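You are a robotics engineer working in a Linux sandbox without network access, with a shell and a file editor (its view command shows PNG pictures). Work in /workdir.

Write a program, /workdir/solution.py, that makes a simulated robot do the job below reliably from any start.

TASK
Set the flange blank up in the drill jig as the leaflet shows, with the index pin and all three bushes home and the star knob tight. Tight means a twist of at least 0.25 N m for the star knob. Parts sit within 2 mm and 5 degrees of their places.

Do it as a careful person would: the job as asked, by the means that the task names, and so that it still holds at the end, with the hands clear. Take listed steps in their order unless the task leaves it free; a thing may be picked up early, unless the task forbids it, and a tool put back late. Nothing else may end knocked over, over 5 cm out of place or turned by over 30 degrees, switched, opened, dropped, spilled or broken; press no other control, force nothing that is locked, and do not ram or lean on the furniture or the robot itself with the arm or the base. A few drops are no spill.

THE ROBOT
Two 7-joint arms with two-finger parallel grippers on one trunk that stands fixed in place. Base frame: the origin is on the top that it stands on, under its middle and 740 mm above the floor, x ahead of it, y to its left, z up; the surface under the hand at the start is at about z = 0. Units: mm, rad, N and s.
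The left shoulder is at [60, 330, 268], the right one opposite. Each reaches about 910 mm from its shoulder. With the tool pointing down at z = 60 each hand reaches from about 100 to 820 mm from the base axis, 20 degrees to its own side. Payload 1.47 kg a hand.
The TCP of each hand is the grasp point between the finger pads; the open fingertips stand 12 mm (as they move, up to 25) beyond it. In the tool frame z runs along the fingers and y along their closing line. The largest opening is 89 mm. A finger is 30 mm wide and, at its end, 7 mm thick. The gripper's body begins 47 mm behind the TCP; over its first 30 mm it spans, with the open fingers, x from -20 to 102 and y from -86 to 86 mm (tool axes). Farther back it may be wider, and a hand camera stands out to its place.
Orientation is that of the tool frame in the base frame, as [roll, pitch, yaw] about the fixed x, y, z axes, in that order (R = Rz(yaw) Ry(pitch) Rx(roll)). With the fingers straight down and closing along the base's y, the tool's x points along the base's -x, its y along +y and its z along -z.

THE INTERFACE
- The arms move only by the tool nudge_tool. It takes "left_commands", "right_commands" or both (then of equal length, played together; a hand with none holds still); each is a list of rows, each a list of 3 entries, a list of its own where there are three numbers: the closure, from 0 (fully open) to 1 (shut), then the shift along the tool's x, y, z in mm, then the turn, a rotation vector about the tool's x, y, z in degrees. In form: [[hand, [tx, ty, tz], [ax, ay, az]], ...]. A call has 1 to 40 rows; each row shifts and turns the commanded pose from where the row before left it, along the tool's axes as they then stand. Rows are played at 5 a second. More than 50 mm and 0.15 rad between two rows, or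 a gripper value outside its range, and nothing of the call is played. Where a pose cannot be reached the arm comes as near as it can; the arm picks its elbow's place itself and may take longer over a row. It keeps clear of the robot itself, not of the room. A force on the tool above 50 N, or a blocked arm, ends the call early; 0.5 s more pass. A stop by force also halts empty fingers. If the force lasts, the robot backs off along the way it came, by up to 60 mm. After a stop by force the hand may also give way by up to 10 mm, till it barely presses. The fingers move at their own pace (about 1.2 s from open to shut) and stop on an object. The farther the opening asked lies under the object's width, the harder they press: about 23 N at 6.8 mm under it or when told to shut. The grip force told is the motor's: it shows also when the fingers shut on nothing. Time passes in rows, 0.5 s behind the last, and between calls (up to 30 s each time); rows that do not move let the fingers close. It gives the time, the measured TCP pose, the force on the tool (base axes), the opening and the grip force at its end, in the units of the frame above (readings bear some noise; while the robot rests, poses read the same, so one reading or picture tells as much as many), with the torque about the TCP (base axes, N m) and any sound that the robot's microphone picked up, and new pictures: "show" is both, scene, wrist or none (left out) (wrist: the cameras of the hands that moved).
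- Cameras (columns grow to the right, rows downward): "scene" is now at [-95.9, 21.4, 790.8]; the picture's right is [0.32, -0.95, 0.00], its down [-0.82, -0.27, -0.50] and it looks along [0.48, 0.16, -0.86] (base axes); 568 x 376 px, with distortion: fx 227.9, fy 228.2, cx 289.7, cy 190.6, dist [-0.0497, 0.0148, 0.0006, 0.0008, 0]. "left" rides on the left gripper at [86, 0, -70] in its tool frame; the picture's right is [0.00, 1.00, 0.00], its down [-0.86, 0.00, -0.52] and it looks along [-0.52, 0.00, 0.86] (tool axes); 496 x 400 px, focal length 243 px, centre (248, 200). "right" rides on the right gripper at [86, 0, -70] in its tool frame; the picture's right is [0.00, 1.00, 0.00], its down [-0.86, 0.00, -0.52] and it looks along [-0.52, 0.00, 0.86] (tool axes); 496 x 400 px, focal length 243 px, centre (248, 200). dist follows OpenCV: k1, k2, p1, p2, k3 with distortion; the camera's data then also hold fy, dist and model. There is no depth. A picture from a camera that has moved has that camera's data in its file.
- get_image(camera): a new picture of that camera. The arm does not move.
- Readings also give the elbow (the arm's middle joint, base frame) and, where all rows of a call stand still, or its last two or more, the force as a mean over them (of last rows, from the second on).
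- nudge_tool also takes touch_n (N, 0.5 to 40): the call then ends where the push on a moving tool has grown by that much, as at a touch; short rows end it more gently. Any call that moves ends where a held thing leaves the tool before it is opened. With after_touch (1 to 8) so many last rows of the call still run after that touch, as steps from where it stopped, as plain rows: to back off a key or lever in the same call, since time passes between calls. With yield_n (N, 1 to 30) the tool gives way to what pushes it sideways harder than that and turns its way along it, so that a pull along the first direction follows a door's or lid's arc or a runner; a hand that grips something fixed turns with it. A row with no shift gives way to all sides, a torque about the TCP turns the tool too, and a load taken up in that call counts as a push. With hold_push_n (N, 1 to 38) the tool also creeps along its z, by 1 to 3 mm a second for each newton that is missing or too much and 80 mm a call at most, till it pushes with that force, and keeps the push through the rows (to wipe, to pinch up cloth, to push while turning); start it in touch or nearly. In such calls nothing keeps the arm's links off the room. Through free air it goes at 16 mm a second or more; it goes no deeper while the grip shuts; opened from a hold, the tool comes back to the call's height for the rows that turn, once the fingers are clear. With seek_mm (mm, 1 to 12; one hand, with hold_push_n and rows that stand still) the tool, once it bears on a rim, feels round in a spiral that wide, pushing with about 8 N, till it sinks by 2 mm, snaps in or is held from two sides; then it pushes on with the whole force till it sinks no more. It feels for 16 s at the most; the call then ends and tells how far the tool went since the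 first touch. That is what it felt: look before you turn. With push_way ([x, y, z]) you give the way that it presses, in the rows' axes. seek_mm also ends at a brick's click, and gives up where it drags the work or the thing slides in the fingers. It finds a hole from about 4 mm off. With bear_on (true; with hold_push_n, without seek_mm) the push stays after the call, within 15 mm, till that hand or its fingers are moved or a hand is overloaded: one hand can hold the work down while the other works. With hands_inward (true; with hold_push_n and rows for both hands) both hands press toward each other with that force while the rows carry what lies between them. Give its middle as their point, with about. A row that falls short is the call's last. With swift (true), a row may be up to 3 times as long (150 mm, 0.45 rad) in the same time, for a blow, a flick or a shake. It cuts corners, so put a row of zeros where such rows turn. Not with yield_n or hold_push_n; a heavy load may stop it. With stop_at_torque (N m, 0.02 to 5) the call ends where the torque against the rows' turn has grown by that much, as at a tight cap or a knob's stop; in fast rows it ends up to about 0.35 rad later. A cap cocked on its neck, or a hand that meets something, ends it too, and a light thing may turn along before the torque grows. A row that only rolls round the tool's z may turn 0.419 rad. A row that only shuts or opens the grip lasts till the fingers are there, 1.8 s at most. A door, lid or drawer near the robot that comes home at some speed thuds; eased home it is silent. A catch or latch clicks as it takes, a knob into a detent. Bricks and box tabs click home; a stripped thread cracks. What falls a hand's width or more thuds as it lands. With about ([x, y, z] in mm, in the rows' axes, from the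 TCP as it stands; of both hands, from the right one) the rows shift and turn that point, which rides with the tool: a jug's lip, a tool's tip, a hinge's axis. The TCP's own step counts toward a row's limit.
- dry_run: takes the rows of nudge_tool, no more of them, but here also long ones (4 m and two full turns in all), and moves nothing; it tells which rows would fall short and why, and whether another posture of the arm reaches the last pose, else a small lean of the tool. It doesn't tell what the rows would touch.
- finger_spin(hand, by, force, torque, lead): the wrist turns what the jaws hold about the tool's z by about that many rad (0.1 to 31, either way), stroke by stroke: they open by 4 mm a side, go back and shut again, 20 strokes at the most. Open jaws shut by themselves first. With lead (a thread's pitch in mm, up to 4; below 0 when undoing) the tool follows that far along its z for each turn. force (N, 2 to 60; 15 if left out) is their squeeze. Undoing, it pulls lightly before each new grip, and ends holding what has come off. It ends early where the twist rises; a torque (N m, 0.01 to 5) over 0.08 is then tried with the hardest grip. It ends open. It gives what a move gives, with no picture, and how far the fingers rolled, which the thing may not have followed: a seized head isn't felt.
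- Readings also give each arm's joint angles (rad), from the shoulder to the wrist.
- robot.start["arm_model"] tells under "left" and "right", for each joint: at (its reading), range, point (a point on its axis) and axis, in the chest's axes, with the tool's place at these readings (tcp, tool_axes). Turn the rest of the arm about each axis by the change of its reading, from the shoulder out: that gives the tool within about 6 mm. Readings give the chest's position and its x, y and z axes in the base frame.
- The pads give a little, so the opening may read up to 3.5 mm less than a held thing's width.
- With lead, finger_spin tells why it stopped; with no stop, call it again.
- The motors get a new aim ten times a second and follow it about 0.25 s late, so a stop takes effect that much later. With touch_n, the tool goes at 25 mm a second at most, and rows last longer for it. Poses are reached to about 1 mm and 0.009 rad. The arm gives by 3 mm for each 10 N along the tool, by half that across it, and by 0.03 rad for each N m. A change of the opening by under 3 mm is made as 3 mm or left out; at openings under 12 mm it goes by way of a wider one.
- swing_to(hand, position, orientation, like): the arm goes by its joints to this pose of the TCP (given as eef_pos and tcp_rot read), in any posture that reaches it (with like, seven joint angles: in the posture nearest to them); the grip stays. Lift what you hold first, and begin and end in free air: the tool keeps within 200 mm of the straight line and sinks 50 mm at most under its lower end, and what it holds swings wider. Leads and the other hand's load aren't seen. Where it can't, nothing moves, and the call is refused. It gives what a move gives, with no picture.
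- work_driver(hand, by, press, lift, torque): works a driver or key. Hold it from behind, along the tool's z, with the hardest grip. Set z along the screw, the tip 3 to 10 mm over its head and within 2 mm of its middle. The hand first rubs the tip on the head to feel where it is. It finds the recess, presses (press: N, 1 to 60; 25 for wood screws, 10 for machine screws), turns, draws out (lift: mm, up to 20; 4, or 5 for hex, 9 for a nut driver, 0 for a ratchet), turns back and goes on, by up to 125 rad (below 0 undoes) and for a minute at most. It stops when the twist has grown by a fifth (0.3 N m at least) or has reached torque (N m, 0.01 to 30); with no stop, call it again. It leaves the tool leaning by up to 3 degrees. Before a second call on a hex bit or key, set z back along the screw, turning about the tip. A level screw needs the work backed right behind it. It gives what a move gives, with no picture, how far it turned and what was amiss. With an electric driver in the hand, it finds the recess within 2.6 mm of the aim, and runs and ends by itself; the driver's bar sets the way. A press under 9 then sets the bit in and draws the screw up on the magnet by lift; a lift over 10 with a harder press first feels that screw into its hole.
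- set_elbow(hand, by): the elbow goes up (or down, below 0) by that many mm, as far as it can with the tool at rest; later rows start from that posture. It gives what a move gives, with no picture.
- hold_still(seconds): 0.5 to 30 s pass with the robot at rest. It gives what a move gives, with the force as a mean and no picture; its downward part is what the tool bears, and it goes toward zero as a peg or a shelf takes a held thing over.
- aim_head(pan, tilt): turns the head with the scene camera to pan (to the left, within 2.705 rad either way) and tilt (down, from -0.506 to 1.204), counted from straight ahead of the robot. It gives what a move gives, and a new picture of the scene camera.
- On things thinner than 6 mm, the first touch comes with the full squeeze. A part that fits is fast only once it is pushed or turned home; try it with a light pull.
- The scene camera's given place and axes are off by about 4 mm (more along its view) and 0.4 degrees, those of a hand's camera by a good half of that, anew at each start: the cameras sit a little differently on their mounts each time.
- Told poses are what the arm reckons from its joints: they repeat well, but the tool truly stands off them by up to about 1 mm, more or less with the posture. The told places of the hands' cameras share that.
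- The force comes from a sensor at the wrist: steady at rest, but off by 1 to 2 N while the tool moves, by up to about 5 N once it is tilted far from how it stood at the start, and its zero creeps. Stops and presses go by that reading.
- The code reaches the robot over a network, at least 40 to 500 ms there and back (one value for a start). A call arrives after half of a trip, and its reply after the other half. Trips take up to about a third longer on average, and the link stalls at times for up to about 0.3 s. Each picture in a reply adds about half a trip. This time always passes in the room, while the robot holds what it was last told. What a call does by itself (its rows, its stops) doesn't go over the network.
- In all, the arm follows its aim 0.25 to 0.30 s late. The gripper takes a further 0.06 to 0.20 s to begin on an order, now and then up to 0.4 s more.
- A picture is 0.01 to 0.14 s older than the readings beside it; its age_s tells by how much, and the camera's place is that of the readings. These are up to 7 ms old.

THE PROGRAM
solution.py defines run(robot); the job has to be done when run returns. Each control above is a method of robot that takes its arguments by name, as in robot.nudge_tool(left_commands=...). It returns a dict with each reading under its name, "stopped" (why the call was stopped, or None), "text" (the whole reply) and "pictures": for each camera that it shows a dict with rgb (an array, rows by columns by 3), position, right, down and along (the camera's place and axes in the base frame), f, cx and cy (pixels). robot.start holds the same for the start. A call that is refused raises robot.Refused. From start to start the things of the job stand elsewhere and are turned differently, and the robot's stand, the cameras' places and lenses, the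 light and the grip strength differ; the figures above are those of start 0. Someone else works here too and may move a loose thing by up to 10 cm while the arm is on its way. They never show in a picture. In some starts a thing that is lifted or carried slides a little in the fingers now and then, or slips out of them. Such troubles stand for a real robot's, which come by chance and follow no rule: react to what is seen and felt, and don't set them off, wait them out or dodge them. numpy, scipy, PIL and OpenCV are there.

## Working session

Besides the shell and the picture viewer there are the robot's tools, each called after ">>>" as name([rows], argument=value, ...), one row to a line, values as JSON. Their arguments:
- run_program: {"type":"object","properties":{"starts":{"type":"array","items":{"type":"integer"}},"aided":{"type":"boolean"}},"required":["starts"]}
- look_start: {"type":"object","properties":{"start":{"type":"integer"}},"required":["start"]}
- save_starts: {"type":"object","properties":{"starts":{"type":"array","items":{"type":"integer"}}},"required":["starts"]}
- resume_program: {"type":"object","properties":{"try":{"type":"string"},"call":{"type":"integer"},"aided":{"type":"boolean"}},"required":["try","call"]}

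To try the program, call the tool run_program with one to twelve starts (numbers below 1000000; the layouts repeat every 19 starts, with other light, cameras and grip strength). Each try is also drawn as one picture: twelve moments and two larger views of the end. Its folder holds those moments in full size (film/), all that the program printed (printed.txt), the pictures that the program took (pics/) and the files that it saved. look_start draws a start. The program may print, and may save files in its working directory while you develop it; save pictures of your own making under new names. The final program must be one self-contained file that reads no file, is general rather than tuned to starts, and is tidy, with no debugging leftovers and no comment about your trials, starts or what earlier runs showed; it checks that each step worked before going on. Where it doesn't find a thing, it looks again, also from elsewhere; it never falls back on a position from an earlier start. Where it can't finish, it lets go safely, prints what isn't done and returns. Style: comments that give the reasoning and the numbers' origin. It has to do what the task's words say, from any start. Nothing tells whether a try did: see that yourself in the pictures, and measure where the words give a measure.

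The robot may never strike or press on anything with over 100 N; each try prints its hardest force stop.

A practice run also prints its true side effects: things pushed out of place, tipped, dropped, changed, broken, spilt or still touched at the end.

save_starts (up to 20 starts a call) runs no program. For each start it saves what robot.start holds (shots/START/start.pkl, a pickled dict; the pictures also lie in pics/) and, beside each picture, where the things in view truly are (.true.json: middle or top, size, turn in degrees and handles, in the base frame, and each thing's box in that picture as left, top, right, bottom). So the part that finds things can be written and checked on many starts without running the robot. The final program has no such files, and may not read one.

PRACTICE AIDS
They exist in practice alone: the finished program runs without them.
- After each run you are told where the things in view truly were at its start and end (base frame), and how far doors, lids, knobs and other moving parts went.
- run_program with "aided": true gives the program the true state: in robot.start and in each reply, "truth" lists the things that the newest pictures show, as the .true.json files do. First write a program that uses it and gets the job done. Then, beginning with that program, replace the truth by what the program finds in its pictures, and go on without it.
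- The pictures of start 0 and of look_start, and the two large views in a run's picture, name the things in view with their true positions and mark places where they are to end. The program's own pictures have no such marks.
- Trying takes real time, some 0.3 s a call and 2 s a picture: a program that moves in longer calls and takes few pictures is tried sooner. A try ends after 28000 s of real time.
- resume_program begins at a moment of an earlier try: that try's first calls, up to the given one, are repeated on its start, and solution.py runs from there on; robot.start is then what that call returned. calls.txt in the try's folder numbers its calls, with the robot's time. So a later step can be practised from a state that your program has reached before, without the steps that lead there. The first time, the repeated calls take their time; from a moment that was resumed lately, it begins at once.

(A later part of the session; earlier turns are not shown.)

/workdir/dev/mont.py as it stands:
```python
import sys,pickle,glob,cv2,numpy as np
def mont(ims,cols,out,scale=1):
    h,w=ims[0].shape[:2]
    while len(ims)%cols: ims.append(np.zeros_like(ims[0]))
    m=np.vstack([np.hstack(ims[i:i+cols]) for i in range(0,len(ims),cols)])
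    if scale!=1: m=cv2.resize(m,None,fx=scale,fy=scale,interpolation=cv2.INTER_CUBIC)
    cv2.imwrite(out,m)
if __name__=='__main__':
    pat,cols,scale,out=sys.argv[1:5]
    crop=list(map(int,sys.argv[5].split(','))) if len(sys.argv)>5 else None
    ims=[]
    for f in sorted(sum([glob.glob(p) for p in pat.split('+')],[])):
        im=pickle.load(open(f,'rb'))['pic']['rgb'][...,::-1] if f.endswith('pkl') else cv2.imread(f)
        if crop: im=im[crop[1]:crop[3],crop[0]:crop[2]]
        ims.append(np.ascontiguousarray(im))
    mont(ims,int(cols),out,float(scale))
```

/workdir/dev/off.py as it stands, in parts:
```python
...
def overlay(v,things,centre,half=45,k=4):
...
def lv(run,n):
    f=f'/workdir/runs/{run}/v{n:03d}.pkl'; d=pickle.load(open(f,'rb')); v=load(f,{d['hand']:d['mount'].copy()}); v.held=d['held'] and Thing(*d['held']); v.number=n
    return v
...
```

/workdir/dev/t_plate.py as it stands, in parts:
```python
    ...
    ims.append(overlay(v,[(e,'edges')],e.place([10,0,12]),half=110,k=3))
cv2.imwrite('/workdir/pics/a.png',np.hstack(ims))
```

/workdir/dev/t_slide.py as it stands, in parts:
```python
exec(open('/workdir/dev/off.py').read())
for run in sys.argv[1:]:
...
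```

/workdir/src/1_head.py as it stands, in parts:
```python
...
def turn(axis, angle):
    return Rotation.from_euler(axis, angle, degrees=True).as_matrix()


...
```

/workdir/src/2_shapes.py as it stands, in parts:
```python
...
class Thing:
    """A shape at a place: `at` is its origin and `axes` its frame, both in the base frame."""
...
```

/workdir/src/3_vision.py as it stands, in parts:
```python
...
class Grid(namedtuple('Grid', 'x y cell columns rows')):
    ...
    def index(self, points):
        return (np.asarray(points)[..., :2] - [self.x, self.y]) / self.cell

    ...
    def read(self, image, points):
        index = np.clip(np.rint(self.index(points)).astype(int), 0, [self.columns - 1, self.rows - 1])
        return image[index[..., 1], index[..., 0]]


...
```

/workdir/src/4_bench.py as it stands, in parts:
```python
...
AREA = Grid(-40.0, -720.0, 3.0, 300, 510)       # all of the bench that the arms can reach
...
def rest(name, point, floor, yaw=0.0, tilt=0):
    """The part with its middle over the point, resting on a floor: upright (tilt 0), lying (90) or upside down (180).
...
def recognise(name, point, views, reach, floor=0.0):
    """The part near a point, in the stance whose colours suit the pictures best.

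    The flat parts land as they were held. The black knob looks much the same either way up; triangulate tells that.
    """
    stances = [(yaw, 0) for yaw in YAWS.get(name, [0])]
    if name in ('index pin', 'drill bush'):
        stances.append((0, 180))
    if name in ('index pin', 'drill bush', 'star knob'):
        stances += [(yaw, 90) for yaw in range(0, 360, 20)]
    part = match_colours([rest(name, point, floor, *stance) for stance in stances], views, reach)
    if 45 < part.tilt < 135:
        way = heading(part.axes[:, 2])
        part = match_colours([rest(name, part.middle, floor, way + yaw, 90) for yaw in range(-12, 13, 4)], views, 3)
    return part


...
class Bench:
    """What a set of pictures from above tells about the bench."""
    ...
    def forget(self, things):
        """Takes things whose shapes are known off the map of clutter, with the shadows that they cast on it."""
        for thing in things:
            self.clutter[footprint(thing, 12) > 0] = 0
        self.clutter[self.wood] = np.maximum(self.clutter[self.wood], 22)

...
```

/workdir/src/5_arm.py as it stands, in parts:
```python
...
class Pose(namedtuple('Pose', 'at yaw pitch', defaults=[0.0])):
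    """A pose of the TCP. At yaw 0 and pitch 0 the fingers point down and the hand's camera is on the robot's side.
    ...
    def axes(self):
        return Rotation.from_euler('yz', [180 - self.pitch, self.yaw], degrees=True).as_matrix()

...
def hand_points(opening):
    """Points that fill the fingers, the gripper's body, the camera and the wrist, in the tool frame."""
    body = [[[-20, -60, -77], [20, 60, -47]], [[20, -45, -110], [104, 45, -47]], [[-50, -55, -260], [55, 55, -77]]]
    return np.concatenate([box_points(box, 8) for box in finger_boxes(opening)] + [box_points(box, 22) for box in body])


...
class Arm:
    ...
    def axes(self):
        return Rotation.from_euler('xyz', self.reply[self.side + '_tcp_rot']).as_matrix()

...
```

```bash
cd /workdir && python3 - <<'E'
exec(open('/workdir/dev/off.py').read())
vs=[lv('017_start29',n) for n in range(51,59)]
b=Bench(vs,[np.array([60,330,0]),np.array([60,-330,0])])
v=lv('017_start29',60); p=rest('drill bush',np.array([316,-227.3,0]),0,0,180); b.forget([p])
im1=overlay(v,[(p,'o')],p.middle,half=110,k=2)
i=AREA.index([316,-227]).astype(int); c=b.clutter[i[1]-30:i[1]+30,i[0]-30:i[0]+30]; im2=cv2.applyColorMap((c*3.3).astype(np.uint8),cv2.COLORMAP_JET); im2=cv2.resize(im2[::-1],(440,440),interpolation=0)
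pose=Pose(np.array([309,-225,27.]),-15); P=hand_points(42)@pose.axes.T+pose.at
for q in P[P[:,2]<22]:
    u=(AREA.index(q)-(i-30)+.5)*440/60; cv2.circle(im2,(int(u[0]),int(440-u[1])),1,(255,255,255),-1)
ls=sorted(glob.glob('runs/017_start25/v*.pkl')); 
v=lv('017_start25',int(ls[-4][-7:-4])); k=Thing('star knob',[389.5,-49.7,71],turn('z',0)); im3=overlay(v,[(k,'edges')],k.middle,half=110,k=2)
cv2.imwrite('/workdir/pics/a.png',np.hstack([im1,im2,im3]))
E
```

```text
(no output)
```

View /workdir/pics/a.png

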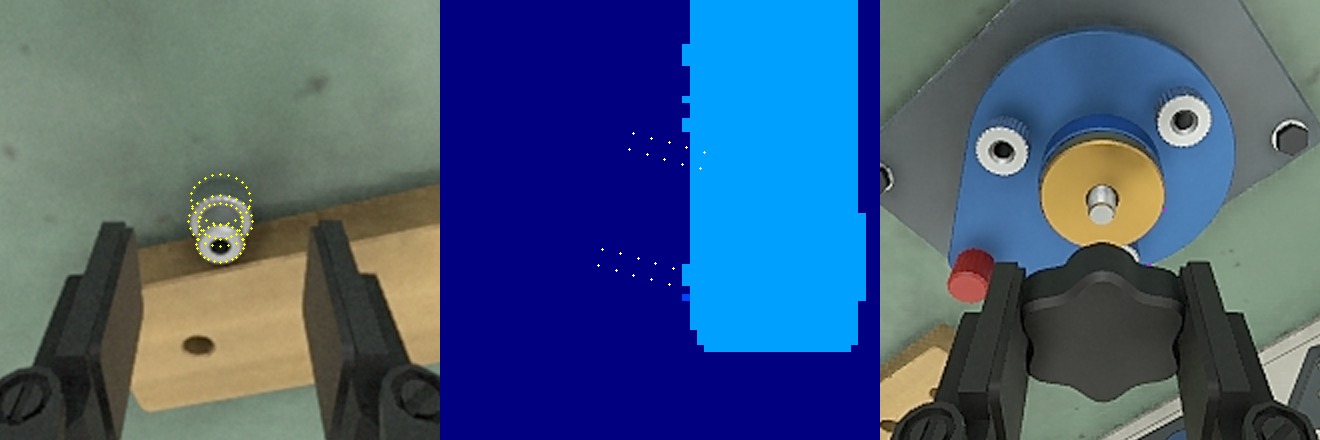

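```bash
cd /workdir && wc -l src/*.py && cat src/1_head.py src/2_shapes.py
```

```text
   48 src/1_head.py
  190 src/2_shapes.py
  222 src/3_vision.py
  154 src/4_bench.py
  176 src/5_arm.py
  424 src/6_job.py
 1214 total
"""Sets the flange blank up in the drill jig, in the leaflet's order: blank, jig plate, index pin, three bushes,
clamp washer, star knob.

Only the hand cameras are used. They survey the bench, calibrate themselves on the empty jig, and then follow each
part: on the bench, in the fingers and in its seat. Lengths are in mm, angles in degrees, forces in N.
"""
import functools
import math
from collections import namedtuple

import cv2
import numpy as np
from scipy.ndimage import map_coordinates
from scipy.optimize import least_squares
from scipy.spatial.transform import Rotation

UP = np.array([0.0, 0.0, 1.0])


class Setback(Exception):
    """A step did not work; it may be tried again."""


class Slipped(Setback):
    """The part has left the fingers."""


def turn(axis, angle):
    return Rotation.from_euler(axis, angle, degrees=True).as_matrix()


def wrap(angle, period=360.0):
    return (angle + period / 2) % period - period / 2


def heading(vector):
    return math.degrees(math.atan2(vector[1], vector[0]))


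def apart(a, b):
    """Distance between two points as seen from above."""
    return math.hypot(a[0] - b[0], a[1] - b[1])


def at_height(point, z):
    return np.array([point[0], point[1], z], float)


# ---------------------------------------------------------------------------------------------------------------------
# The things. All sizes were measured on the parts. A part's frame has its origin in the middle of its foot and z along
# its axis; x points to the plate's tail, to the jig's post and to a lobe of the knob.

# Colour classes: mean and spread of (log brightness, greenness, warmth), once a picture is scaled to the bench's green.
COLOURS = {'bench': ((-0.15, 0.165, -0.01), (0.35, 0.035, 0.05)), 'steel': ((0.30, 0.00, 0.00), (0.33, 0.045, 0.05)),
           'slate': ((-0.27, 0.02, -0.13), (0.20, 0.030, 0.04)), 'black': ((-1.10, 0.00, 0.00), (0.42, 0.070, 0.08)),
           'blue': ((-0.25, -0.08, -0.90), (0.50, 0.080, 0.20)), 'red': ((-0.35, -0.46, 1.05), (0.50, 0.130, 0.30)),
           'brass': ((0.00, 0.11, 0.90), (0.45, 0.060, 0.13)), 'wood': ((0.00, 0.05, 0.60), (0.35, 0.045, 0.12)),
           'lid': ((-0.30, 0.33, -0.05), (0.35, 0.050, 0.08))}
BENCH_RGB = np.array([0.83, 1.0, 0.84])     # the bench's colour under light that makes steel neutral

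# Weights of red, green and blue whose sum is larger inside an edge than outside it.
BRIGHT, DARK = (0.33, 0.33, 0.33), (-0.33, -0.33, -0.33)
BLUISH, NOT_BLUE, DARK_BLUE = (-0.6, -0.3, 0.9), (0.6, 0.3, -0.9), (0.0, -0.4, -0.6)
REDDISH, BRASSY, NOT_GREEN = (0.9, -0.6, -0.3), (1.0, 0.0, -0.7), (0.6, -1.0, 0.4)
FAR, NEAR, ALL = -1, 1, 0       # the side of an outline, seen from the camera, on which it shows as a clean edge

Solid = namedtuple('Solid', 'discs foot top colour')    # the convex hull of discs (x, y, radius) between two heights
Edge = namedtuple('Edge', 'points outward weights side')


class Shape(namedtuple('Shape', 'solids holes edges')):
    """Holes are (radius, height of the mouth, +1 if it faces up or -1, 'hole' if it looks dark or 'mirror')."""

    @property
    def body(self):
        return max(self.solids, key=lambda solid: max(math.hypot(x, y) + radius for x, y, radius in solid.discs))

    @property
    def height(self):
        return max(solid.top for solid in self.solids)


POST = 74.0                                             # from the stud to the index pin
BUSH_HOLES = [turn('z', angle) @ [39.0, 0, 0] for angle in (180, 60, -60)]


def rod(radius, foot, top, colour, x=0.0, y=0.0):
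    return Solid([(x, y, radius)], foot, top, colour)


def ring(radius, z, weights, side=ALL, x=0.0, y=0.0, arc=(0, 360), lobes=0.0):
    """A round edge, with a point about every 2 mm; with lobes, the six-lobed outline of the knob."""
    count = int(np.clip(radius * math.radians(arc[1] - arc[0]) / 2, 24, 72))
    angle = np.radians(np.linspace(*arc, count, endpoint=False))
    reach = radius + lobes * np.cos(6 * angle)
    facing = angle + np.arctan(6 * lobes * np.sin(6 * angle) / reach)
    return Edge(np.c_[x + reach * np.cos(angle), y + reach * np.sin(angle), np.full(count, z)],
                np.c_[np.cos(facing), np.sin(facing), np.zeros(count)], weights, side)


def straight(start, end, z, weights, side):
    """A straight edge with the outside on its right."""
    points = np.linspace([*start, z], [*end, z], 20)
    outward = np.cross(points[-1] - points[0], UP)
    return Edge(points, np.tile(outward / np.linalg.norm(outward), (20, 1)), weights, side)


def plate_edges():
    flank = math.degrees(math.acos((54 - 13) / POST))   # where the straight flanks leave the disc and the tail
    cos, sin = math.cos(math.radians(flank)), math.sin(math.radians(flank))
    outline = [ring(53.8, 11.6, BLUISH, FAR, arc=(flank, 360 - flank)),
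               ring(12.8, 11.6, BLUISH, FAR, x=POST, arc=(-flank, flank)),
               straight((POST + 12.8 * cos, 12.8 * sin), (53.8 * cos, 53.8 * sin), 11.6, BLUISH, FAR),
               straight((53.8 * cos, -53.8 * sin), (POST + 12.8 * cos, -12.8 * sin), 11.6, BLUISH, FAR)]
    # A hole shows its dark wall on the far side, and what lies under the plate on the near side.
    holes = [(7.2, 11.8, x, y) for x, y, _ in BUSH_HOLES] + [(5.2, 11.8, POST, 0), (18.1, 25.8, 0, 0)]
    return outline + [ring(radius, z, weights, side, x, y) for radius, z, x, y in holes
                      for weights, side in ((DARK_BLUE, FAR), (NOT_BLUE, NEAR))]


BASE_CORNERS = [(-80, -68), (108.5, -68), (108.5, 68), (-80, 68)]
SHAPES = {
    'jig': Shape([Solid([(x - math.copysign(8, x), y - math.copysign(8, y), 8) for x, y in BASE_CORNERS], 0, 16, 'slate'),
                  rod(32, 16, 26, 'steel'), rod(12, 16, 35.5, 'steel', x=POST), rod(12, 26, 46, 'steel'),
                  rod(5, 46, 82, 'steel')], [],
                 [ring(31.8, 25.5, BRIGHT), ring(11.8, 35.2, BRIGHT, x=POST), ring(5.3, 35.2, DARK, x=POST)]
                 + [straight(np.average([a, b], 0, [9, 1]), np.average([a, b], 0, [1, 9]), 15, NOT_GREEN, FAR)
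                    for a, b in zip(BASE_CORNERS, BASE_CORNERS[1:] + BASE_CORNERS[:1])]),
    'flange blank': Shape([rod(50, 0, 10, 'steel'), rod(18, 10, 30, 'steel')], [(12, 30, 1, 'mirror')],
                          [ring(49.6, 10, BRIGHT), ring(12.0, 29.7, DARK)]),
    'jig plate': Shape([Solid([(0, 0, 54), (40, 0, 31.5), (POST, 0, 13)], 0, 12, 'blue'), rod(24, 12, 26, 'blue')],
                       [(18, 26, 1, 'mirror')], plate_edges()),
    'index pin': Shape([rod(5, 0, 26, 'steel'), rod(9, 26, 44, 'red')], [],
                       [ring(8.4, 43.7, REDDISH, FAR), ring(8.4, 26.3, REDDISH, NEAR)]),
    'drill bush': Shape([rod(7, 0, 11, 'steel'), rod(10, 11, 23, 'steel')], [(3.5, 23, 1, 'hole'), (3.2, 0, -1, 'hole')],
                        [ring(9.7, 22.8, BRIGHT)]),
    'clamp washer': Shape([rod(23, 0, 9, 'brass')], [(5.5, 9, 1, 'mirror')],
                          [ring(22.7, 8.7, BRASSY), ring(5.4, 8.7, DARK)]),
    'star knob': Shape([rod(11, 0, 14, 'black'), Solid([(*turn('z', 60 * i)[:2, 0] * 14.5, 7.2) for i in range(6)],
                                                       14, 28, 'black')], [],
                       [ring(19.2, 27.6, DARK, FAR, lobes=1.9), ring(20.1, 14.4, DARK, NEAR, lobes=1.7)]),
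}
# The yaws to be told apart in the things that are not round.
YAWS = {'jig': range(0, 360, 6), 'jig plate': range(0, 360, 10), 'star knob': range(0, 60, 10)}


class Thing:
    """A shape at a place: `at` is its origin and `axes` its frame, both in the base frame."""

    def __init__(self, name, at, axes=None):
        self.name, self.shape = name, SHAPES[name]
        self.at = np.array(at, float)
        self.axes = np.eye(3) if axes is None else axes
        self.match = 0.0        # how well the pictures agreed with it, 1 at best

    @property
    def yaw(self):
        return heading(self.axes[:, 0])

    @property
    def tilt(self):
        return math.degrees(math.acos(np.clip(self.axes[2, 2], -1, 1)))

    @property
    def middle(self):
        return self.place([0, 0, self.shape.height / 2])

    @property
    def floor(self):
        return self.outline()[:, 2].min()

    @property
    def spins(self):
        """The axes about which a turn would show."""
        return [self.axes[:, 2]] if self.name in YAWS else []

    def place(self, points):
        return np.asarray(points, float) @ self.axes.T + self.at

    def moved(self, shift, spin=(0, 0, 0)):
        """A copy, shifted and turned about its origin by a rotation vector."""
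        return Thing(self.name, self.at + shift, Rotation.from_rotvec(spin, degrees=True).as_matrix() @ self.axes)

    def carried(self, at, axes):
        """From the frame of a tool to the base frame."""
        return Thing(self.name, at + axes @ self.at, axes @ self.axes)

    def relative(self, at, axes):
        """From the base frame to the frame of a tool."""
        return Thing(self.name, (self.at - at) @ axes, axes.T @ self.axes)

    def rims(self, solid):
        """Points round a solid's foot and round its top."""
        flat = np.concatenate([CIRCLE * radius + [x, y, 0] for x, y, radius in solid.discs])
        return self.place(flat + solid.foot * UP), self.place(flat + solid.top * UP)

    def outline(self):
        return np.concatenate([rim for solid in self.shape.solids for rim in self.rims(solid)])

    def hides(self, points, eye):
        """Which points does this upright thing hide from the eye?"""
        start = (points - self.at) @ self.axes
        ray = (eye - self.at) @ self.axes - start
        hidden = np.zeros(len(points), bool)
        for solid in self.shape.solids:
            enter = np.maximum(solid.foot - start[:, 2], 1.0) / ray[:, 2]
            leave = (solid.top - start[:, 2]) / ray[:, 2]
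            for x, y, radius in solid.discs:
                offset = start[:, :2] - [x, y]
                nearest = np.clip(-(offset * ray[:, :2]).sum(1) / ((ray[:, :2] ** 2).sum(1) + 1e-9), enter, leave)
                gap = np.linalg.norm(offset + nearest[:, None] * ray[:, :2], axis=1)
                on_wall = (start[:, 2] > solid.foot - 0.5) & (np.linalg.norm(offset, axis=1) < radius + 2)
                hidden |= (solid.top > start[:, 2] + 1.5) & (gap < radius + 1.5) & ~on_wall
        return hidden


CIRCLE = np.array([turn('z', angle)[:, 0] for angle in range(0, 360, 15)])


def fingertip(opening):
    """How far the fingertips stand beyond the TCP: they swing on 55 mm links, from 12 mm when open to 25 mm."""
    return math.sqrt(55 ** 2 - (opening / 2 - 9) ** 2) - 30.04


def finger_boxes(opening):
    """Tip, pad and linkage of both fingers, each as two opposite corners in the tool frame."""
    y, z = opening / 2, fingertip(opening)
    boxes = np.array([[[-15, y, z - 20], [15, y + 7, z]], [[-15, y, z - 45], [15, y + 13, z - 20]],
                      [[-20, y, -50], [20, y + 42, z - 40]]])
    return np.concatenate([boxes, boxes * [1, -1, 1]])


def box_points(box, spacing):
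    """A lattice of points that fills a box."""
    ranges = [np.linspace(low, high, math.ceil(abs(high - low) / spacing) + 1) for low, high in zip(*box)]
    return np.stack(np.meshgrid(*ranges), -1).reshape(-1, 3)
```

```bash
cd /workdir && cat src/3_vision.py
```

```text
# ---------------------------------------------------------------------------------------------------------------------
# Seeing

class Grid(namedtuple('Grid', 'x y cell columns rows')):
    """A level raster: columns run along the base's x from `x`, rows along its y from `y`."""

    @classmethod
    def around(cls, point, reach, cell):
        half = math.ceil(reach / cell)
        return cls(point[0] - half * cell, point[1] - half * cell, cell, 2 * half + 1, 2 * half + 1)

    def index(self, points):
        return (np.asarray(points)[..., :2] - [self.x, self.y]) / self.cell

    def point(self, column, row):
        return np.array([self.x + column * self.cell, self.y + row * self.cell, 0.0])

    def read(self, image, points):
        index = np.clip(np.rint(self.index(points)).astype(int), 0, [self.columns - 1, self.rows - 1])
        return image[index[..., 1], index[..., 0]]


def fill_hull(image, points, value):
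    cv2.fillConvexPoly(image, cv2.convexHull(np.rint(points * 16).astype(np.int32)), value, shift=4)


class View:
    """A hand camera's picture. `mount` holds that camera's offset from its told place: 3 shifts, then 3 turns."""

    def __init__(self, picture, mount, tool_at, tool_axes, opening):
        self.mount, self.tool_at, self.tool_axes = mount, tool_at, tool_axes
        self.told_at = np.array(picture['position'], float)
        self.told_axes = Rotation.from_matrix(np.array([picture[k] for k in ('right', 'down', 'along')]).T).as_matrix()
        # The told centre counts from the picture's corner, array indices from the middle of the corner pixel.
        self.lens = np.array([[picture['f'], 0, picture['cx'] - 0.5], [0, picture['f'], picture['cy'] - 0.5], [0, 0, 1]])
        rgb = cv2.GaussianBlur(picture['rgb'].astype(np.float32), (0, 0), 0.6) + 1

        gripper = np.zeros(rgb.shape[:2], np.uint8)
        gripper[-25:] = 1       # the gripper's body shows along the lower edge
        for box in finger_boxes(opening):
            fill_hull(gripper, self.project(box_points(box, 100) @ tool_axes.T + tool_at), 1)
        margin = 5 if mount.any() else 13       # an uncalibrated camera misplaces the fingers by up to 6 pixels
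        self.clear = cv2.dilate(gripper, np.ones((margin, margin), np.uint8)) == 0

        # Exposure and colour cast are taken from the bench: from the green pixels in front of the robot.
        pixels = np.rint(self.project(box_points([[100, -420, 0], [650, 600, 0]], 8))).astype(int)
        sample = rgb[tuple(pixels[self.shows(pixels)].T[::-1])]
        green = sample[(sample[:, 1] > 1.08 * sample[:, ::2].max(1)) & (sample[:, 1] > 35)]
        bench = np.median(green, axis=0) if len(green) > 20 else BENCH_RGB * 115
        self.rgb = rgb * (BENCH_RGB / bench).astype(np.float32)
        r, g, b = cv2.split(self.rgb)
        light = (r + g + b) / 3
        traits = np.log(light), (g - (r + b) / 2) / (light + 0.1), (r - b) / (light + 0.1)
        self.labels = np.argmin([sum(((t - m) / s) ** 2 for t, m, s in zip(traits, *colour))
                                 for colour in COLOURS.values()], axis=0).astype(np.uint8)

    def camera(self, mount=None):
        mount = self.mount if mount is None else mount
        return (self.told_at + self.told_axes @ mount[:3],
                self.told_axes @ Rotation.from_rotvec(mount[3:], degrees=True).as_matrix())

    def project(self, points, mount=None):
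        eye, axes = self.camera(mount)
        rays = (points - eye) @ axes @ self.lens.T
        return rays[..., :2] / np.maximum(rays[..., 2:], 1e-6)

    def shows(self, pixels):
        index = np.clip(np.rint(pixels), -1, 9999).astype(int)
        inside = (index >= 4).all(-1) & (index < np.array(self.clear.shape[::-1]) - 4).all(-1)
        return inside & self.clear[index[..., 1] * inside, index[..., 0] * inside]

    def mask(self, colour):
        return (self.labels == list(COLOURS).index(colour)) & self.clear

    def flatten(self, image, grid, z):
        """The image as it would look from straight above if all in it lay at height z."""
        eye, axes = self.camera()
        warp = self.lens @ axes.T @ np.c_[[grid.cell, 0, 0], [0, grid.cell, 0], [grid.x, grid.y, z] - eye]
        flat = cv2.warpPerspective(image.astype(np.float32), warp, (grid.columns, grid.rows),
                                   flags=cv2.INTER_LINEAR | cv2.WARP_INVERSE_MAP)
        return flat * (warp[2, 0] * np.arange(grid.columns) + warp[2, 1] * np.arange(grid.rows)[:, None] + warp[2, 2] > 0)


def trace_edges(view, thing, reach, others):
    """Looks for the thing's edges within `reach` pixels of where they should show.

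    Returns the model points that were found, their pixels, the edges' normals there, and the number looked for.
    """
    edges = thing.shape.edges
    local = np.concatenate([edge.points for edge in edges])
    outward = np.concatenate([edge.outward for edge in edges]) @ thing.axes.T
    weights = np.concatenate([[edge.weights] * len(edge.points) for edge in edges])
    side = np.concatenate([[edge.side] * len(edge.points) for edge in edges])
    points, eye = thing.place(local), view.camera()[0]
    pixels = view.project(points)
    along = view.project(points + 0.1 * np.cross(thing.axes[:, 2], outward)) - pixels
    normals = along[:, ::-1] * [-1, 1] / (np.linalg.norm(along, axis=1)[:, None] + 1e-9)
    wanted = view.shows(pixels) & (side * (outward * (eye - points)).sum(1) >= 0)
    for blocker in [thing, *others]:
        wanted &= ~blocker.hides(points, eye)
    local, pixels, normals, weights = local[wanted], pixels[wanted], normals[wanted], weights[wanted]

    steps = np.arange(-reach - 0.5, reach + 0.51, 0.25)
    probes = pixels[:, None] + normals[:, None] * steps[:, None]
    profile = sum(weights[:, c, None] * map_coordinates(view.rgb[..., c], [probes[..., 1], probes[..., 0]],
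                                                        prefilter=False, mode='nearest') for c in range(3))
    drop = (profile[:, :-4] - profile[:, 4:]) * view.shows(probes[:, 2:-2])     # over one pixel
    best, each = drop.argmax(1), np.arange(len(drop))
    peak = np.clip(best, 1, drop.shape[1] - 2)
    before, top, after = drop[each, peak - 1], drop[each, peak], drop[each, peak + 1]
    found = (best == peak) & (top > 0.025) & (before > 0) & (after > 0)         # the grain is about 0.01
    offset = steps[2 + peak] + 0.125 * (before - after) / np.minimum(before - 2 * top + after, -1e-9)
    return local[found], (pixels + normals * offset[:, None])[found], normals[found], len(drop)


def fit_edges(thing, views, shifts, spins=(), others=(), reaches=(4, 2.5, 1.5), calibrate=False):
    """Moves a copy of the thing along `shifts` and about `spins` till its edges lie on those in the pictures.

    With `calibrate`, the mount of the camera that took them is fitted as well. The copy's match is the share of the
    visible edge points that end within 0.8 pixels of an edge, in the worst view.
    """
    shifts, spins = np.reshape(shifts, (-1, 3)), np.reshape(spins, (-1, 3))
    count = len(shifts) + len(spins)

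    def trial(values):
        return thing.moved(values[:len(shifts)] @ shifts, values[len(shifts):count] @ spins)

    def misses(values):
        moved, mount = trial(values), values[count:] if calibrate else None
        return [((view.project(moved.place(local), mount) - pixels) * normals).sum(1)
                for view, (local, pixels, normals, _) in zip(views, traces)]

    def cost(values):
        # Weak priors: what the pictures leave open stays put, and mounts are off by about 2 mm and 0.3 degrees.
        prior = values[count:] / [2, 2, 2, 0.3, 0.3, 0.3] * 0.25 if calibrate else []
        return np.concatenate([*misses(values), 0.05 * values[:count], np.tile(prior, 16)])

    for reach in reaches:
        traces = [trace_edges(view, thing, reach, others) for view in views]
        start = np.r_[np.zeros(count), views[0].mount if calibrate else []]
        values = least_squares(cost, start, loss='cauchy', f_scale=max(0.4, reach / 5), max_nfev=10).x
        hits = [(np.abs(gaps) < 0.8).sum() for gaps in misses(values)]
        thing = trial(values)
        if calibrate:
            views[0].mount[:] = values[count:]
    thing.match = min(hit / max(trace[3], 12) for hit, trace in zip(hits, traces))
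    return thing


def draw(thing, eye, grid, z):
    """What the thing should show to the eye, flattened as in View.flatten: a mask for each colour, and its outline.

    Polished steel mirrors the bench where it stands upright, so those faces get no colour.
    """
    def flat(points):
        return grid.index(eye + (points - eye) * ((z - eye[2]) / (points[:, 2:] - eye[2])))

    names = [None, 'mirror', 'hole', *COLOURS]
    canvas = np.zeros((grid.rows, grid.columns), np.uint8)
    eye_height = (eye - thing.at) @ thing.axes[:, 2]
    for solid in sorted(thing.shape.solids, key=lambda s: -abs((s.foot + s.top) / 2 - eye_height)):
        foot, top = (flat(rim) for rim in thing.rims(solid))
        mirrors = solid.colour == 'steel' and abs(thing.axes[2, 2]) > 0.7
        fill_hull(canvas, np.concatenate([foot, top]), names.index('mirror' if mirrors else solid.colour))
        if not solid.foot < eye_height < solid.top:
            fill_hull(canvas, top if eye_height > solid.top else foot, names.index(solid.colour))
    for radius, mouth, facing, look in thing.shape.holes:
        if (eye_height - mouth) * facing > 0:
            fill_hull(canvas, flat(thing.place(CIRCLE * radius + mouth * UP)), names.index(look))
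    masks = {names[label]: (canvas == label).astype(np.float32) for label in np.unique(canvas) if label > 1}
    return masks, (canvas > 0).astype(np.uint8)


def match_colours(guesses, views, reach):
    """Slides guesses at one place up to `reach` mm over the pictures, and returns the one that fits best, there.

    A pixel of the expected colour counts +1 and any other -1, so the guess that explains the most wins. The thing's
    own colour in a band round it counts against it: a patch of something larger is not the thing.
    """
    first = guesses[0]
    size = np.linalg.norm(first.outline() - first.middle, axis=1).max()
    cell = max(0.7, size / 30)
    margin = math.ceil(reach / cell)
    stencil = Grid.around(first.middle, 1.4 * size + 7, cell)
    area = Grid(stencil.x - margin * cell, stencil.y - margin * cell, cell, *[stencil.rows + 2 * margin] * 2)
    main, eyes = first.shape.body.colour, [view.camera()[0] for view in views]

    @functools.cache
    def evidence(view, colour, z):
        shown = view.clear & ~view.mask(main) if colour == 'hole' else view.mask(colour)
        return view.flatten(shown, area, z), view.flatten(view.clear, area, z)

    results = []
    for guess in guesses:
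        z = round(guess.middle[2])
        score, possible = np.zeros((2 * margin + 1,) * 2, np.float32), 50 / cell ** 2
        for view, eye in zip(views, eyes):
            masks, body = draw(guess, eye, stencil, z)
            blur = 1.0 + np.linalg.norm(eye - guess.at) / view.lens[0, 0]       # 1 mm and a pixel
            band = cv2.dilate(body, disc((blur + 4) / cell)) - cv2.dilate(body, disc(blur / cell))
            score -= cv2.matchTemplate(evidence(view, main, z)[0], band.astype(np.float32), cv2.TM_CCORR)
            for colour, mask in masks.items():
                shown, seen = evidence(view, colour, z)
                score += cv2.matchTemplate(2 * shown - seen, mask, cv2.TM_CCORR)
                possible += (seen[margin:-margin, margin:-margin] * mask).sum()
        _, best, _, (column, row) = cv2.minMaxLoc(score)
        results.append((best, best / possible, guess, np.array([column - margin, row - margin, 0]) * cell))
    _, match, guess, shift = max(results, key=lambda result: result[0])
    thing = guess.moved(shift)
    thing.match = match
    return thing


@functools.cache
def kernel(width):
    return cv2.getStructuringElement(cv2.MORPH_ELLIPSE, (width, width))


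def disc(radius):
    return kernel(2 * round(radius) + 1)
```

```bash
cd /workdir && cat src/4_bench.py
```

```text
# ---------------------------------------------------------------------------------------------------------------------
# What stands where

AREA = Grid(-40.0, -720.0, 3.0, 300, 510)       # all of the bench that the arms can reach
LEAFLET = (193.0, 420.0, 265.0)                 # depth, width and height of the folded card
MAST_RADIUS = 65.0                              # the post under the head, at the base frame's origin
CLUTTER_HEIGHT = 75.0                           # nothing else on the bench is higher than the tin of paste, 70 mm


def rest(name, point, floor, yaw=0.0, tilt=0):
    """The part with its middle over the point, resting on a floor: upright (tilt 0), lying (90) or upside down (180).

    A lying part's head points along yaw.
    """
    roll = 30 if tilt == 90 else 0      # a lying knob stands on two lobes
    thing = Thing(name, [0, 0, 0], turn('z', yaw) @ turn('y', tilt) @ turn('z', roll))
    return thing.moved(at_height(point - thing.middle, floor - thing.floor))


def recognise(name, point, views, reach, floor=0.0):
    """The part near a point, in the stance whose colours suit the pictures best.

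    The flat parts land as they were held. The black knob looks much the same either way up; triangulate tells that.
    """
    stances = [(yaw, 0) for yaw in YAWS.get(name, [0])]
    if name in ('index pin', 'drill bush'):
        stances.append((0, 180))
    if name in ('index pin', 'drill bush', 'star knob'):
        stances += [(yaw, 90) for yaw in range(0, 360, 20)]
    part = match_colours([rest(name, point, floor, *stance) for stance in stances], views, reach)
    if 45 < part.tilt < 135:
        way = heading(part.axes[:, 2])
        part = match_colours([rest(name, part.middle, floor, way + yaw, 90) for yaw in range(-12, 13, 4)], views, 3)
    return part


def triangulate(part, views):
    """Measures a standing part by its edges in two views. Returns None if no standing part fits them."""
    name, head = part.name, part.shape.body
    guess = match_colours([rest(name, part.middle, part.floor, yaw) for yaw in YAWS.get(name, [0])], views[:1], 12)
    ray = views[0].camera()[0] - guess.place(head.top * UP)
    # Along the first view's ray it may also stand higher, on another thing, or lower, on the bench or on its head.
    heights = {round(z) for z in (part.floor, part.floor + 10, part.floor + 20, 0, -head.foot)}
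    fits = [fit_edges(guess.moved(ray * (z - guess.at[2]) / ray[2]), views, np.eye(3), guess.spins) for z in heights]
    best = max(fits, key=lambda fit: fit.match)
    if best.match < 0.4:
        return None
    if best.at[2] < -5:
        return rest(name, best.at, 0, best.yaw, 180) if abs(best.at[2] + head.foot) < 4 else None
    if best.at[2] < 3:      # the bench's height is known better than the pictures tell it
        return fit_edges(best.moved(-best.at[2] * UP), views, np.eye(3)[:2], best.spins)
    return best


def leaflet_heights(bare, paper):
    """Finds the leaflet by its foot, a straight edge of paper with bench before and beside it. Returns its heights."""
    depth, width, height = LEAFLET
    cell = 2 * AREA.cell
    pad = round(260 / cell)
    images = [cv2.copyMakeBorder(image[::2, ::2].astype(np.float32), *[pad] * 4, cv2.BORDER_CONSTANT)
              for image in (bare, paper)]
    lattice = np.stack(np.meshgrid(*[np.arange(-pad, pad + 1) * cell] * 2), -1)

    def strip(points, yaw, behind, aside):
        u, v = np.moveaxis(points @ turn('z', yaw)[:2, :2], -1, 0)
        return (behind[0] < u) & (u < behind[1]) & (aside[0] <= abs(v)) & (abs(v) < aside[1]), u

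    results = []
    for yaw in range(-46, 47, 2):       # it stands so that it can be read from the robot's side
        card, before, beside = (strip(lattice, yaw, *limits)[0].astype(np.float32) for limits in (
            ((0, 40), (0, width / 2)), ((-20, 0), (0, width / 2)), ((0, 60), (width / 2, width / 2 + 20))))
        weights = before / before.sum() + beside / beside.sum() - 2 * card / card.sum(), card / card.sum()
        _, score, _, (column, row) = cv2.minMaxLoc(
            sum(cv2.matchTemplate(image, weight, cv2.TM_CCORR) for image, weight in zip(images, weights)))
        results.append((score, yaw, AREA.point(2 * column, 2 * row)))
    _, yaw, foot = max(results, key=lambda result: result[0])
    cells = np.stack(np.meshgrid(np.arange(AREA.columns), np.arange(AREA.rows)), -1) * AREA.cell + [AREA.x, AREA.y]
    inside, behind = strip(cells - foot[:2], yaw, (-4, depth + 60), (0, width / 2 + 6))
    return inside * np.minimum(20 + behind * height / (depth / 2), height + 10).astype(np.float32)


def footprint(thing, margin=0.0):
    """The heights of a thing over AREA, widened by a margin."""
    height = np.zeros((AREA.rows, AREA.columns), np.float32)
    for points in sorted((np.concatenate(thing.rims(solid)) for solid in thing.shape.solids),
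                         key=lambda points: points[:, 2].max()):
        fill_hull(height, AREA.index(points), float(points[:, 2].max()))
    return cv2.dilate(height, disc(margin / AREA.cell))


class Bench:
    """What a set of pictures from above tells about the bench."""

    def __init__(self, views, feet):
        self.views = views
        # Wherever a picture shows bare bench, the whole ray to it runs through free air.
        green = [cv2.erode(view.mask('bench').astype(np.uint8), disc(1)) for view in views]
        self.clutter = np.full((AREA.rows, AREA.columns), CLUTTER_HEIGHT, np.float32)
        for z in (60, 45, 30, 15, 0):
            self.clutter[np.max([view.flatten(mask, AREA, z) for view, mask in zip(views, green)], axis=0) > 0.5] = z
        self.bare = self.clutter == 0
        self.leaflet = leaflet_heights(self.bare, self.share('steel', 0))
        # The bush block and the brush are wooden and low; closing the mask takes in the brush's steel ferrule.
        wood = cv2.morphologyEx((self.share('wood', 16) > 0.5).astype(np.uint8), cv2.MORPH_OPEN, disc(1))
        self.wood = cv2.morphologyEx(wood, cv2.MORPH_CLOSE, disc(16)) > 0
        near_wood = cv2.dilate(self.wood.astype(np.uint8), disc(3)) > 0
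        self.clutter[near_wood] = np.minimum(self.clutter[near_wood], 22)
        self.clutter[self.leaflet > 0] = 0
        self.walls = self.leaflet.copy()        # all that is too tall to carry a part over
        fill_hull(self.walls, AREA.index(CIRCLE * MAST_RADIUS), LEAFLET[2])
        # No part is looked for on the leaflet, which has pictures of them all, or on the arms' round white feet.
        self.barred = cv2.dilate((self.leaflet > 0).astype(np.uint8), disc(2))
        for foot in feet:
            fill_hull(self.barred, AREA.index(at_height(foot, 0) + CIRCLE * 70), 1)

    def forget(self, things):
        """Takes things whose shapes are known off the map of clutter, with the shadows that they cast on it."""
        for thing in things:
            self.clutter[footprint(thing, 12) > 0] = 0
        self.clutter[self.wood] = np.maximum(self.clutter[self.wood], 22)

    def share(self, colour, z):
        """For each cell, the share of the pictures that show this colour there at height z."""
        seen = sum(view.flatten(view.clear, AREA, z) for view in self.views)
        return sum(view.flatten(view.mask(colour), AREA, z) for view in self.views) / np.maximum(seen, 1)

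    def search(self, name, known=()):
        """Places that may hold this part, the likeliest first. The `known` things are not taken for it."""
        body = SHAPES[name].body
        radius = max(math.hypot(x, y) + r for x, y, r in body.discs) if name != 'jig plate' else body.discs[0][2]
        # A lying part is lower than a standing one, so both heights are tried.
        share = np.maximum(*[self.share(body.colour, z) for z in (body.top - 2, min(body.top, radius))])
        spots = np.subtract(*[cv2.GaussianBlur(share, (0, 0), k * radius / AREA.cell) for k in (0.6, 1.4)])
        taken = sum(footprint(thing) for thing in known) + np.zeros_like(spots) > 0
        spots[taken | (self.barred > 0)] = 0
        found = []
        for _ in range(25):
            _, strength, _, (column, row) = cv2.minMaxLoc(spots)
            if strength < 0.06 or len(found) == (6 if name == 'drill bush' else 2):
                break
            cv2.circle(spots, (column, row), round(1.6 * radius / AREA.cell), 0, -1)
            point = AREA.point(column, row)
            # A part has bench all round it, but for its neighbours; the floor and the room have not.
            if AREA.read(self.bare | taken | self.wood, point + CIRCLE * (1.2 * radius + 15)).mean() < 0.65:
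                continue
            near = sorted((view for view in self.views if view.shows(view.project(point + body.top * UP))),
                          key=lambda view: np.linalg.norm(view.camera()[0] - point))[:3]
            thing = recognise(name, point, near, 0.4 * radius + 8)
            thing.match -= 0.5 * AREA.read(self.wood, thing.middle)
            if not AREA.read(self.barred, thing.middle) and all(apart(thing.middle, t.middle) > radius for t in found):
                found.append(thing)
        return sorted(found, key=lambda thing: -thing.match)
```

```bash
cd /workdir && cat src/5_arm.py
```

```text
# ---------------------------------------------------------------------------------------------------------------------
# Moving

class Pose(namedtuple('Pose', 'at yaw pitch', defaults=[0.0])):
    """A pose of the TCP. At yaw 0 and pitch 0 the fingers point down and the hand's camera is on the robot's side.

    A negative pitch leans the hand over towards yaw, so that the camera comes on top.
    """

    @property
    def axes(self):
        return Rotation.from_euler('yz', [180 - self.pitch, self.yaw], degrees=True).as_matrix()

    def shifted(self, shift):
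        return self._replace(at=self.at + shift)

    def raised(self, z):
        return self._replace(at=at_height(self.at, max(z, self.at[2])))


def pose_with(point, in_tool, yaw, pitch=0.0):
    """The pose that brings a point of the tool's frame to a point of the base frame."""
    pose = Pose(np.array(point, float), yaw, pitch)
    return pose.shifted(-pose.axes @ in_tool)


@functools.cache
def hand_points(opening):
    """Points that fill the fingers, the gripper's body, the camera and the wrist, in the tool frame."""
    body = [[[-20, -60, -77], [20, 60, -47]], [[20, -45, -110], [104, 45, -47]], [[-50, -55, -260], [55, 55, -77]]]
    return np.concatenate([box_points(box, 8) for box in finger_boxes(opening)] + [box_points(box, 22) for box in body])


class Obstacles:
    """Distances to all that a map of heights holds, the bench itself excepted."""
    TOPS = np.array([11, 17, 24, 31, 46, 62, 76, 110, 145, 180, 215, 250, 280], np.float32)

    def __init__(self, heights):
        self.gaps = AREA.cell * np.stack([cv2.distanceTransform((heights <= below).astype(np.uint8), cv2.DIST_L2, 3)
                                          for below in (0, *self.TOPS[:-1])], -1)

    def clearance(self, pose, points):
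        points = (points @ pose.axes.T + pose.at).astype(np.float32)
        return float(np.hypot(AREA.read(self.gaps, points), np.maximum(points[:, 2:] - self.TOPS, 0)).min())


class Arm:
    """One arm with its gripper and camera."""

    def __init__(self, robot, side):
        self.robot, self.side, self.reply = robot, side, robot.start
        self.sense = 1 if side == 'left' else -1
        self.foot = np.array(robot.start['arm_model'][side]['point'][0], float)
        self.mount = np.zeros(6)
        self.jig_at = None      # the two arms' told poses differ by up to 2 mm, so each has its own place for the jig
        self.closure = 0.0
        self.held = None        # the part in the fingers, in the tool frame
        self.take_stock()

    def do(self, control, **options):
        self.reply = getattr(self.robot, control)(**options)
        return self.reply['stopped']

    @property
    def at(self):
        return np.array(self.reply[self.side + '_eef_pos'], float)

    @property
    def axes(self):
        return Rotation.from_euler('xyz', self.reply[self.side + '_tcp_rot']).as_matrix()

    @property
    def opening(self):
        return self.reply[self.side + '_grip_width']

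    def take_stock(self):
        """Rows are relative, so counting on from the measured pose makes up for the error that is left."""
        self.aim_axes = self.axes
        self.aim = Pose(self.at, heading(self.axes[:, 1]) - 90, math.degrees(math.atan2(*-self.axes[2, [0, 2]])))

    def twist(self, pose):
        """The yaw as the last joint feels it: it can turn from 0 to 360, counted from straight out of the arm's foot."""
        return self.sense * (pose.yaw - heading(pose.at - self.foot)) % 360

    def may_reach(self, pose):
        """A quick test: the wrist, 247 mm behind the TCP, cannot come nearer than 190 mm to the first joint's axis."""
        return 190 < apart(pose.at - 247 * pose.axes[:, 2], self.foot) < 830 and 25 < self.twist(pose) < 335

    def facing(self, point, twist, pitch=0.0):
        return Pose(np.array(point, float), heading(np.subtract(point, self.foot)) + self.sense * twist, pitch)

    def between(self, start, end, share):
        return self.facing(start.at + share * (end.at - start.at),
                           self.twist(start) + share * (self.twist(end) - self.twist(start)),
                           start.pitch + share * (end.pitch - start.pitch))

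    def steps(self, path, step):
        """The poses along a path, each within a row's limits of the last: 50 mm and 8.6 degrees, or 24 of pure roll."""
        poses = []
        for start, end in zip([self.aim, *path], path):
            length = np.linalg.norm(end.at - start.at)
            probes = [self.between(start, end, share) for share in np.linspace(0, 1, 11)]
            angle = 10 * max(math.hypot(wrap(b.yaw - a.yaw), b.pitch - a.pitch) for a, b in zip(probes, probes[1:]))
            rolls = length == 0 and start.pitch == end.pitch == 0 and bool(poses)
            count = math.ceil(max(length / step, angle / (22.5 if rolls else 7.5)))
            poses += [self.between(start, end, (i + 1) / count) for i in range(count)]
        return poses

    def rows(self, poses):
        frames = [(self.aim.at, self.aim_axes)] + [(pose.at, pose.axes) for pose in poses]
        return [[self.closure, ((next_at - at) @ axes).tolist(),
                 Rotation.from_matrix(axes.T @ next_axes).as_rotvec(degrees=True).tolist()]
                for (at, axes), (next_at, next_axes) in zip(frames, frames[1:])]

    def reaches(self, path):
        poses = self.steps(path, 48)
        thinned = poses[::-math.ceil(len(poses) / 30)][::-1]        # a dry run takes 40 rows, which may be long
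        return 'would fall short' not in self.robot.dry_run(**{self.side + '_commands': self.rows(thinned)})['text']

    def play(self, rows, **options):
        for first in range(0, len(rows), 40):
            stopped = self.do('nudge_tool', **{self.side + '_commands': rows[first:first + 40]}, **options)
            if stopped:
                return stopped
        return None

    def still(self, count):
        return [[self.closure, [0, 0, 0], [0, 0, 0]]] * count

    def go(self, *path, step=48.0, settle=False):
        """Follows a path through free air."""
        stopped = self.play(self.rows(self.steps(path, step)) + self.still(2 * settle))
        self.aim, self.aim_axes = path[-1], path[-1].axes
        astray = np.linalg.norm(self.at - self.aim.at) > 12 or np.abs(self.axes - self.aim_axes).max() > 0.08
        if stopped or astray or settle:
            self.take_stock()
        self.check_hold()
        if stopped or astray:
            raise Setback(f'the {self.side} hand did not arrive: {stopped or "out of reach"}')

    def unfold(self, pose):
        """Goes to a pose with the elbow straight above the arm's line, which leaves all joints the most play."""
        like = [-self.sense * math.radians(heading(pose.at - self.foot)), -0.3, 0, 2.05, 0, 1.3,
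                math.radians(self.twist(pose) - 180)]
        self.do('swing_to', hand=self.side, position=pose.at.tolist(), like=like,
                orientation=Rotation.from_matrix(pose.axes).as_euler('xyz').tolist())
        self.take_stock()

    def feel(self, pose, force):
        """Goes slowly to a pose. Tells whether it touched something on the way."""
        stopped = self.play(self.rows(self.steps([pose], 4.0)), touch_n=force)
        self.take_stock()
        self.check_hold()
        return bool(stopped)

    def push(self, force, seconds, path=(), **options):
        """Pushes straight down with a steady force, along a path if one is given."""
        self.play(self.rows(self.steps(path, 48)) + self.still(round(5 * seconds)),
                  hold_push_n=force, push_way=(-UP @ self.aim_axes).tolist(), **options)
        self.take_stock()
        self.check_hold()

    def grip(self, opening):
        self.closure = max(1 - opening / 89, 0.0)
        self.play(self.still(1))

    def check_hold(self):
        if self.held and self.opening < 8:      # the thinnest thing to be held is the pin's 10 mm shank
            raise Slipped(f'the {self.held.name} slipped out of the fingers')

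    def look(self):
        self.play(self.still(1), show='wrist')
        self.take_stock()
        return View(self.reply['pictures'][self.side], self.mount, self.at, self.axes, self.opening)
```

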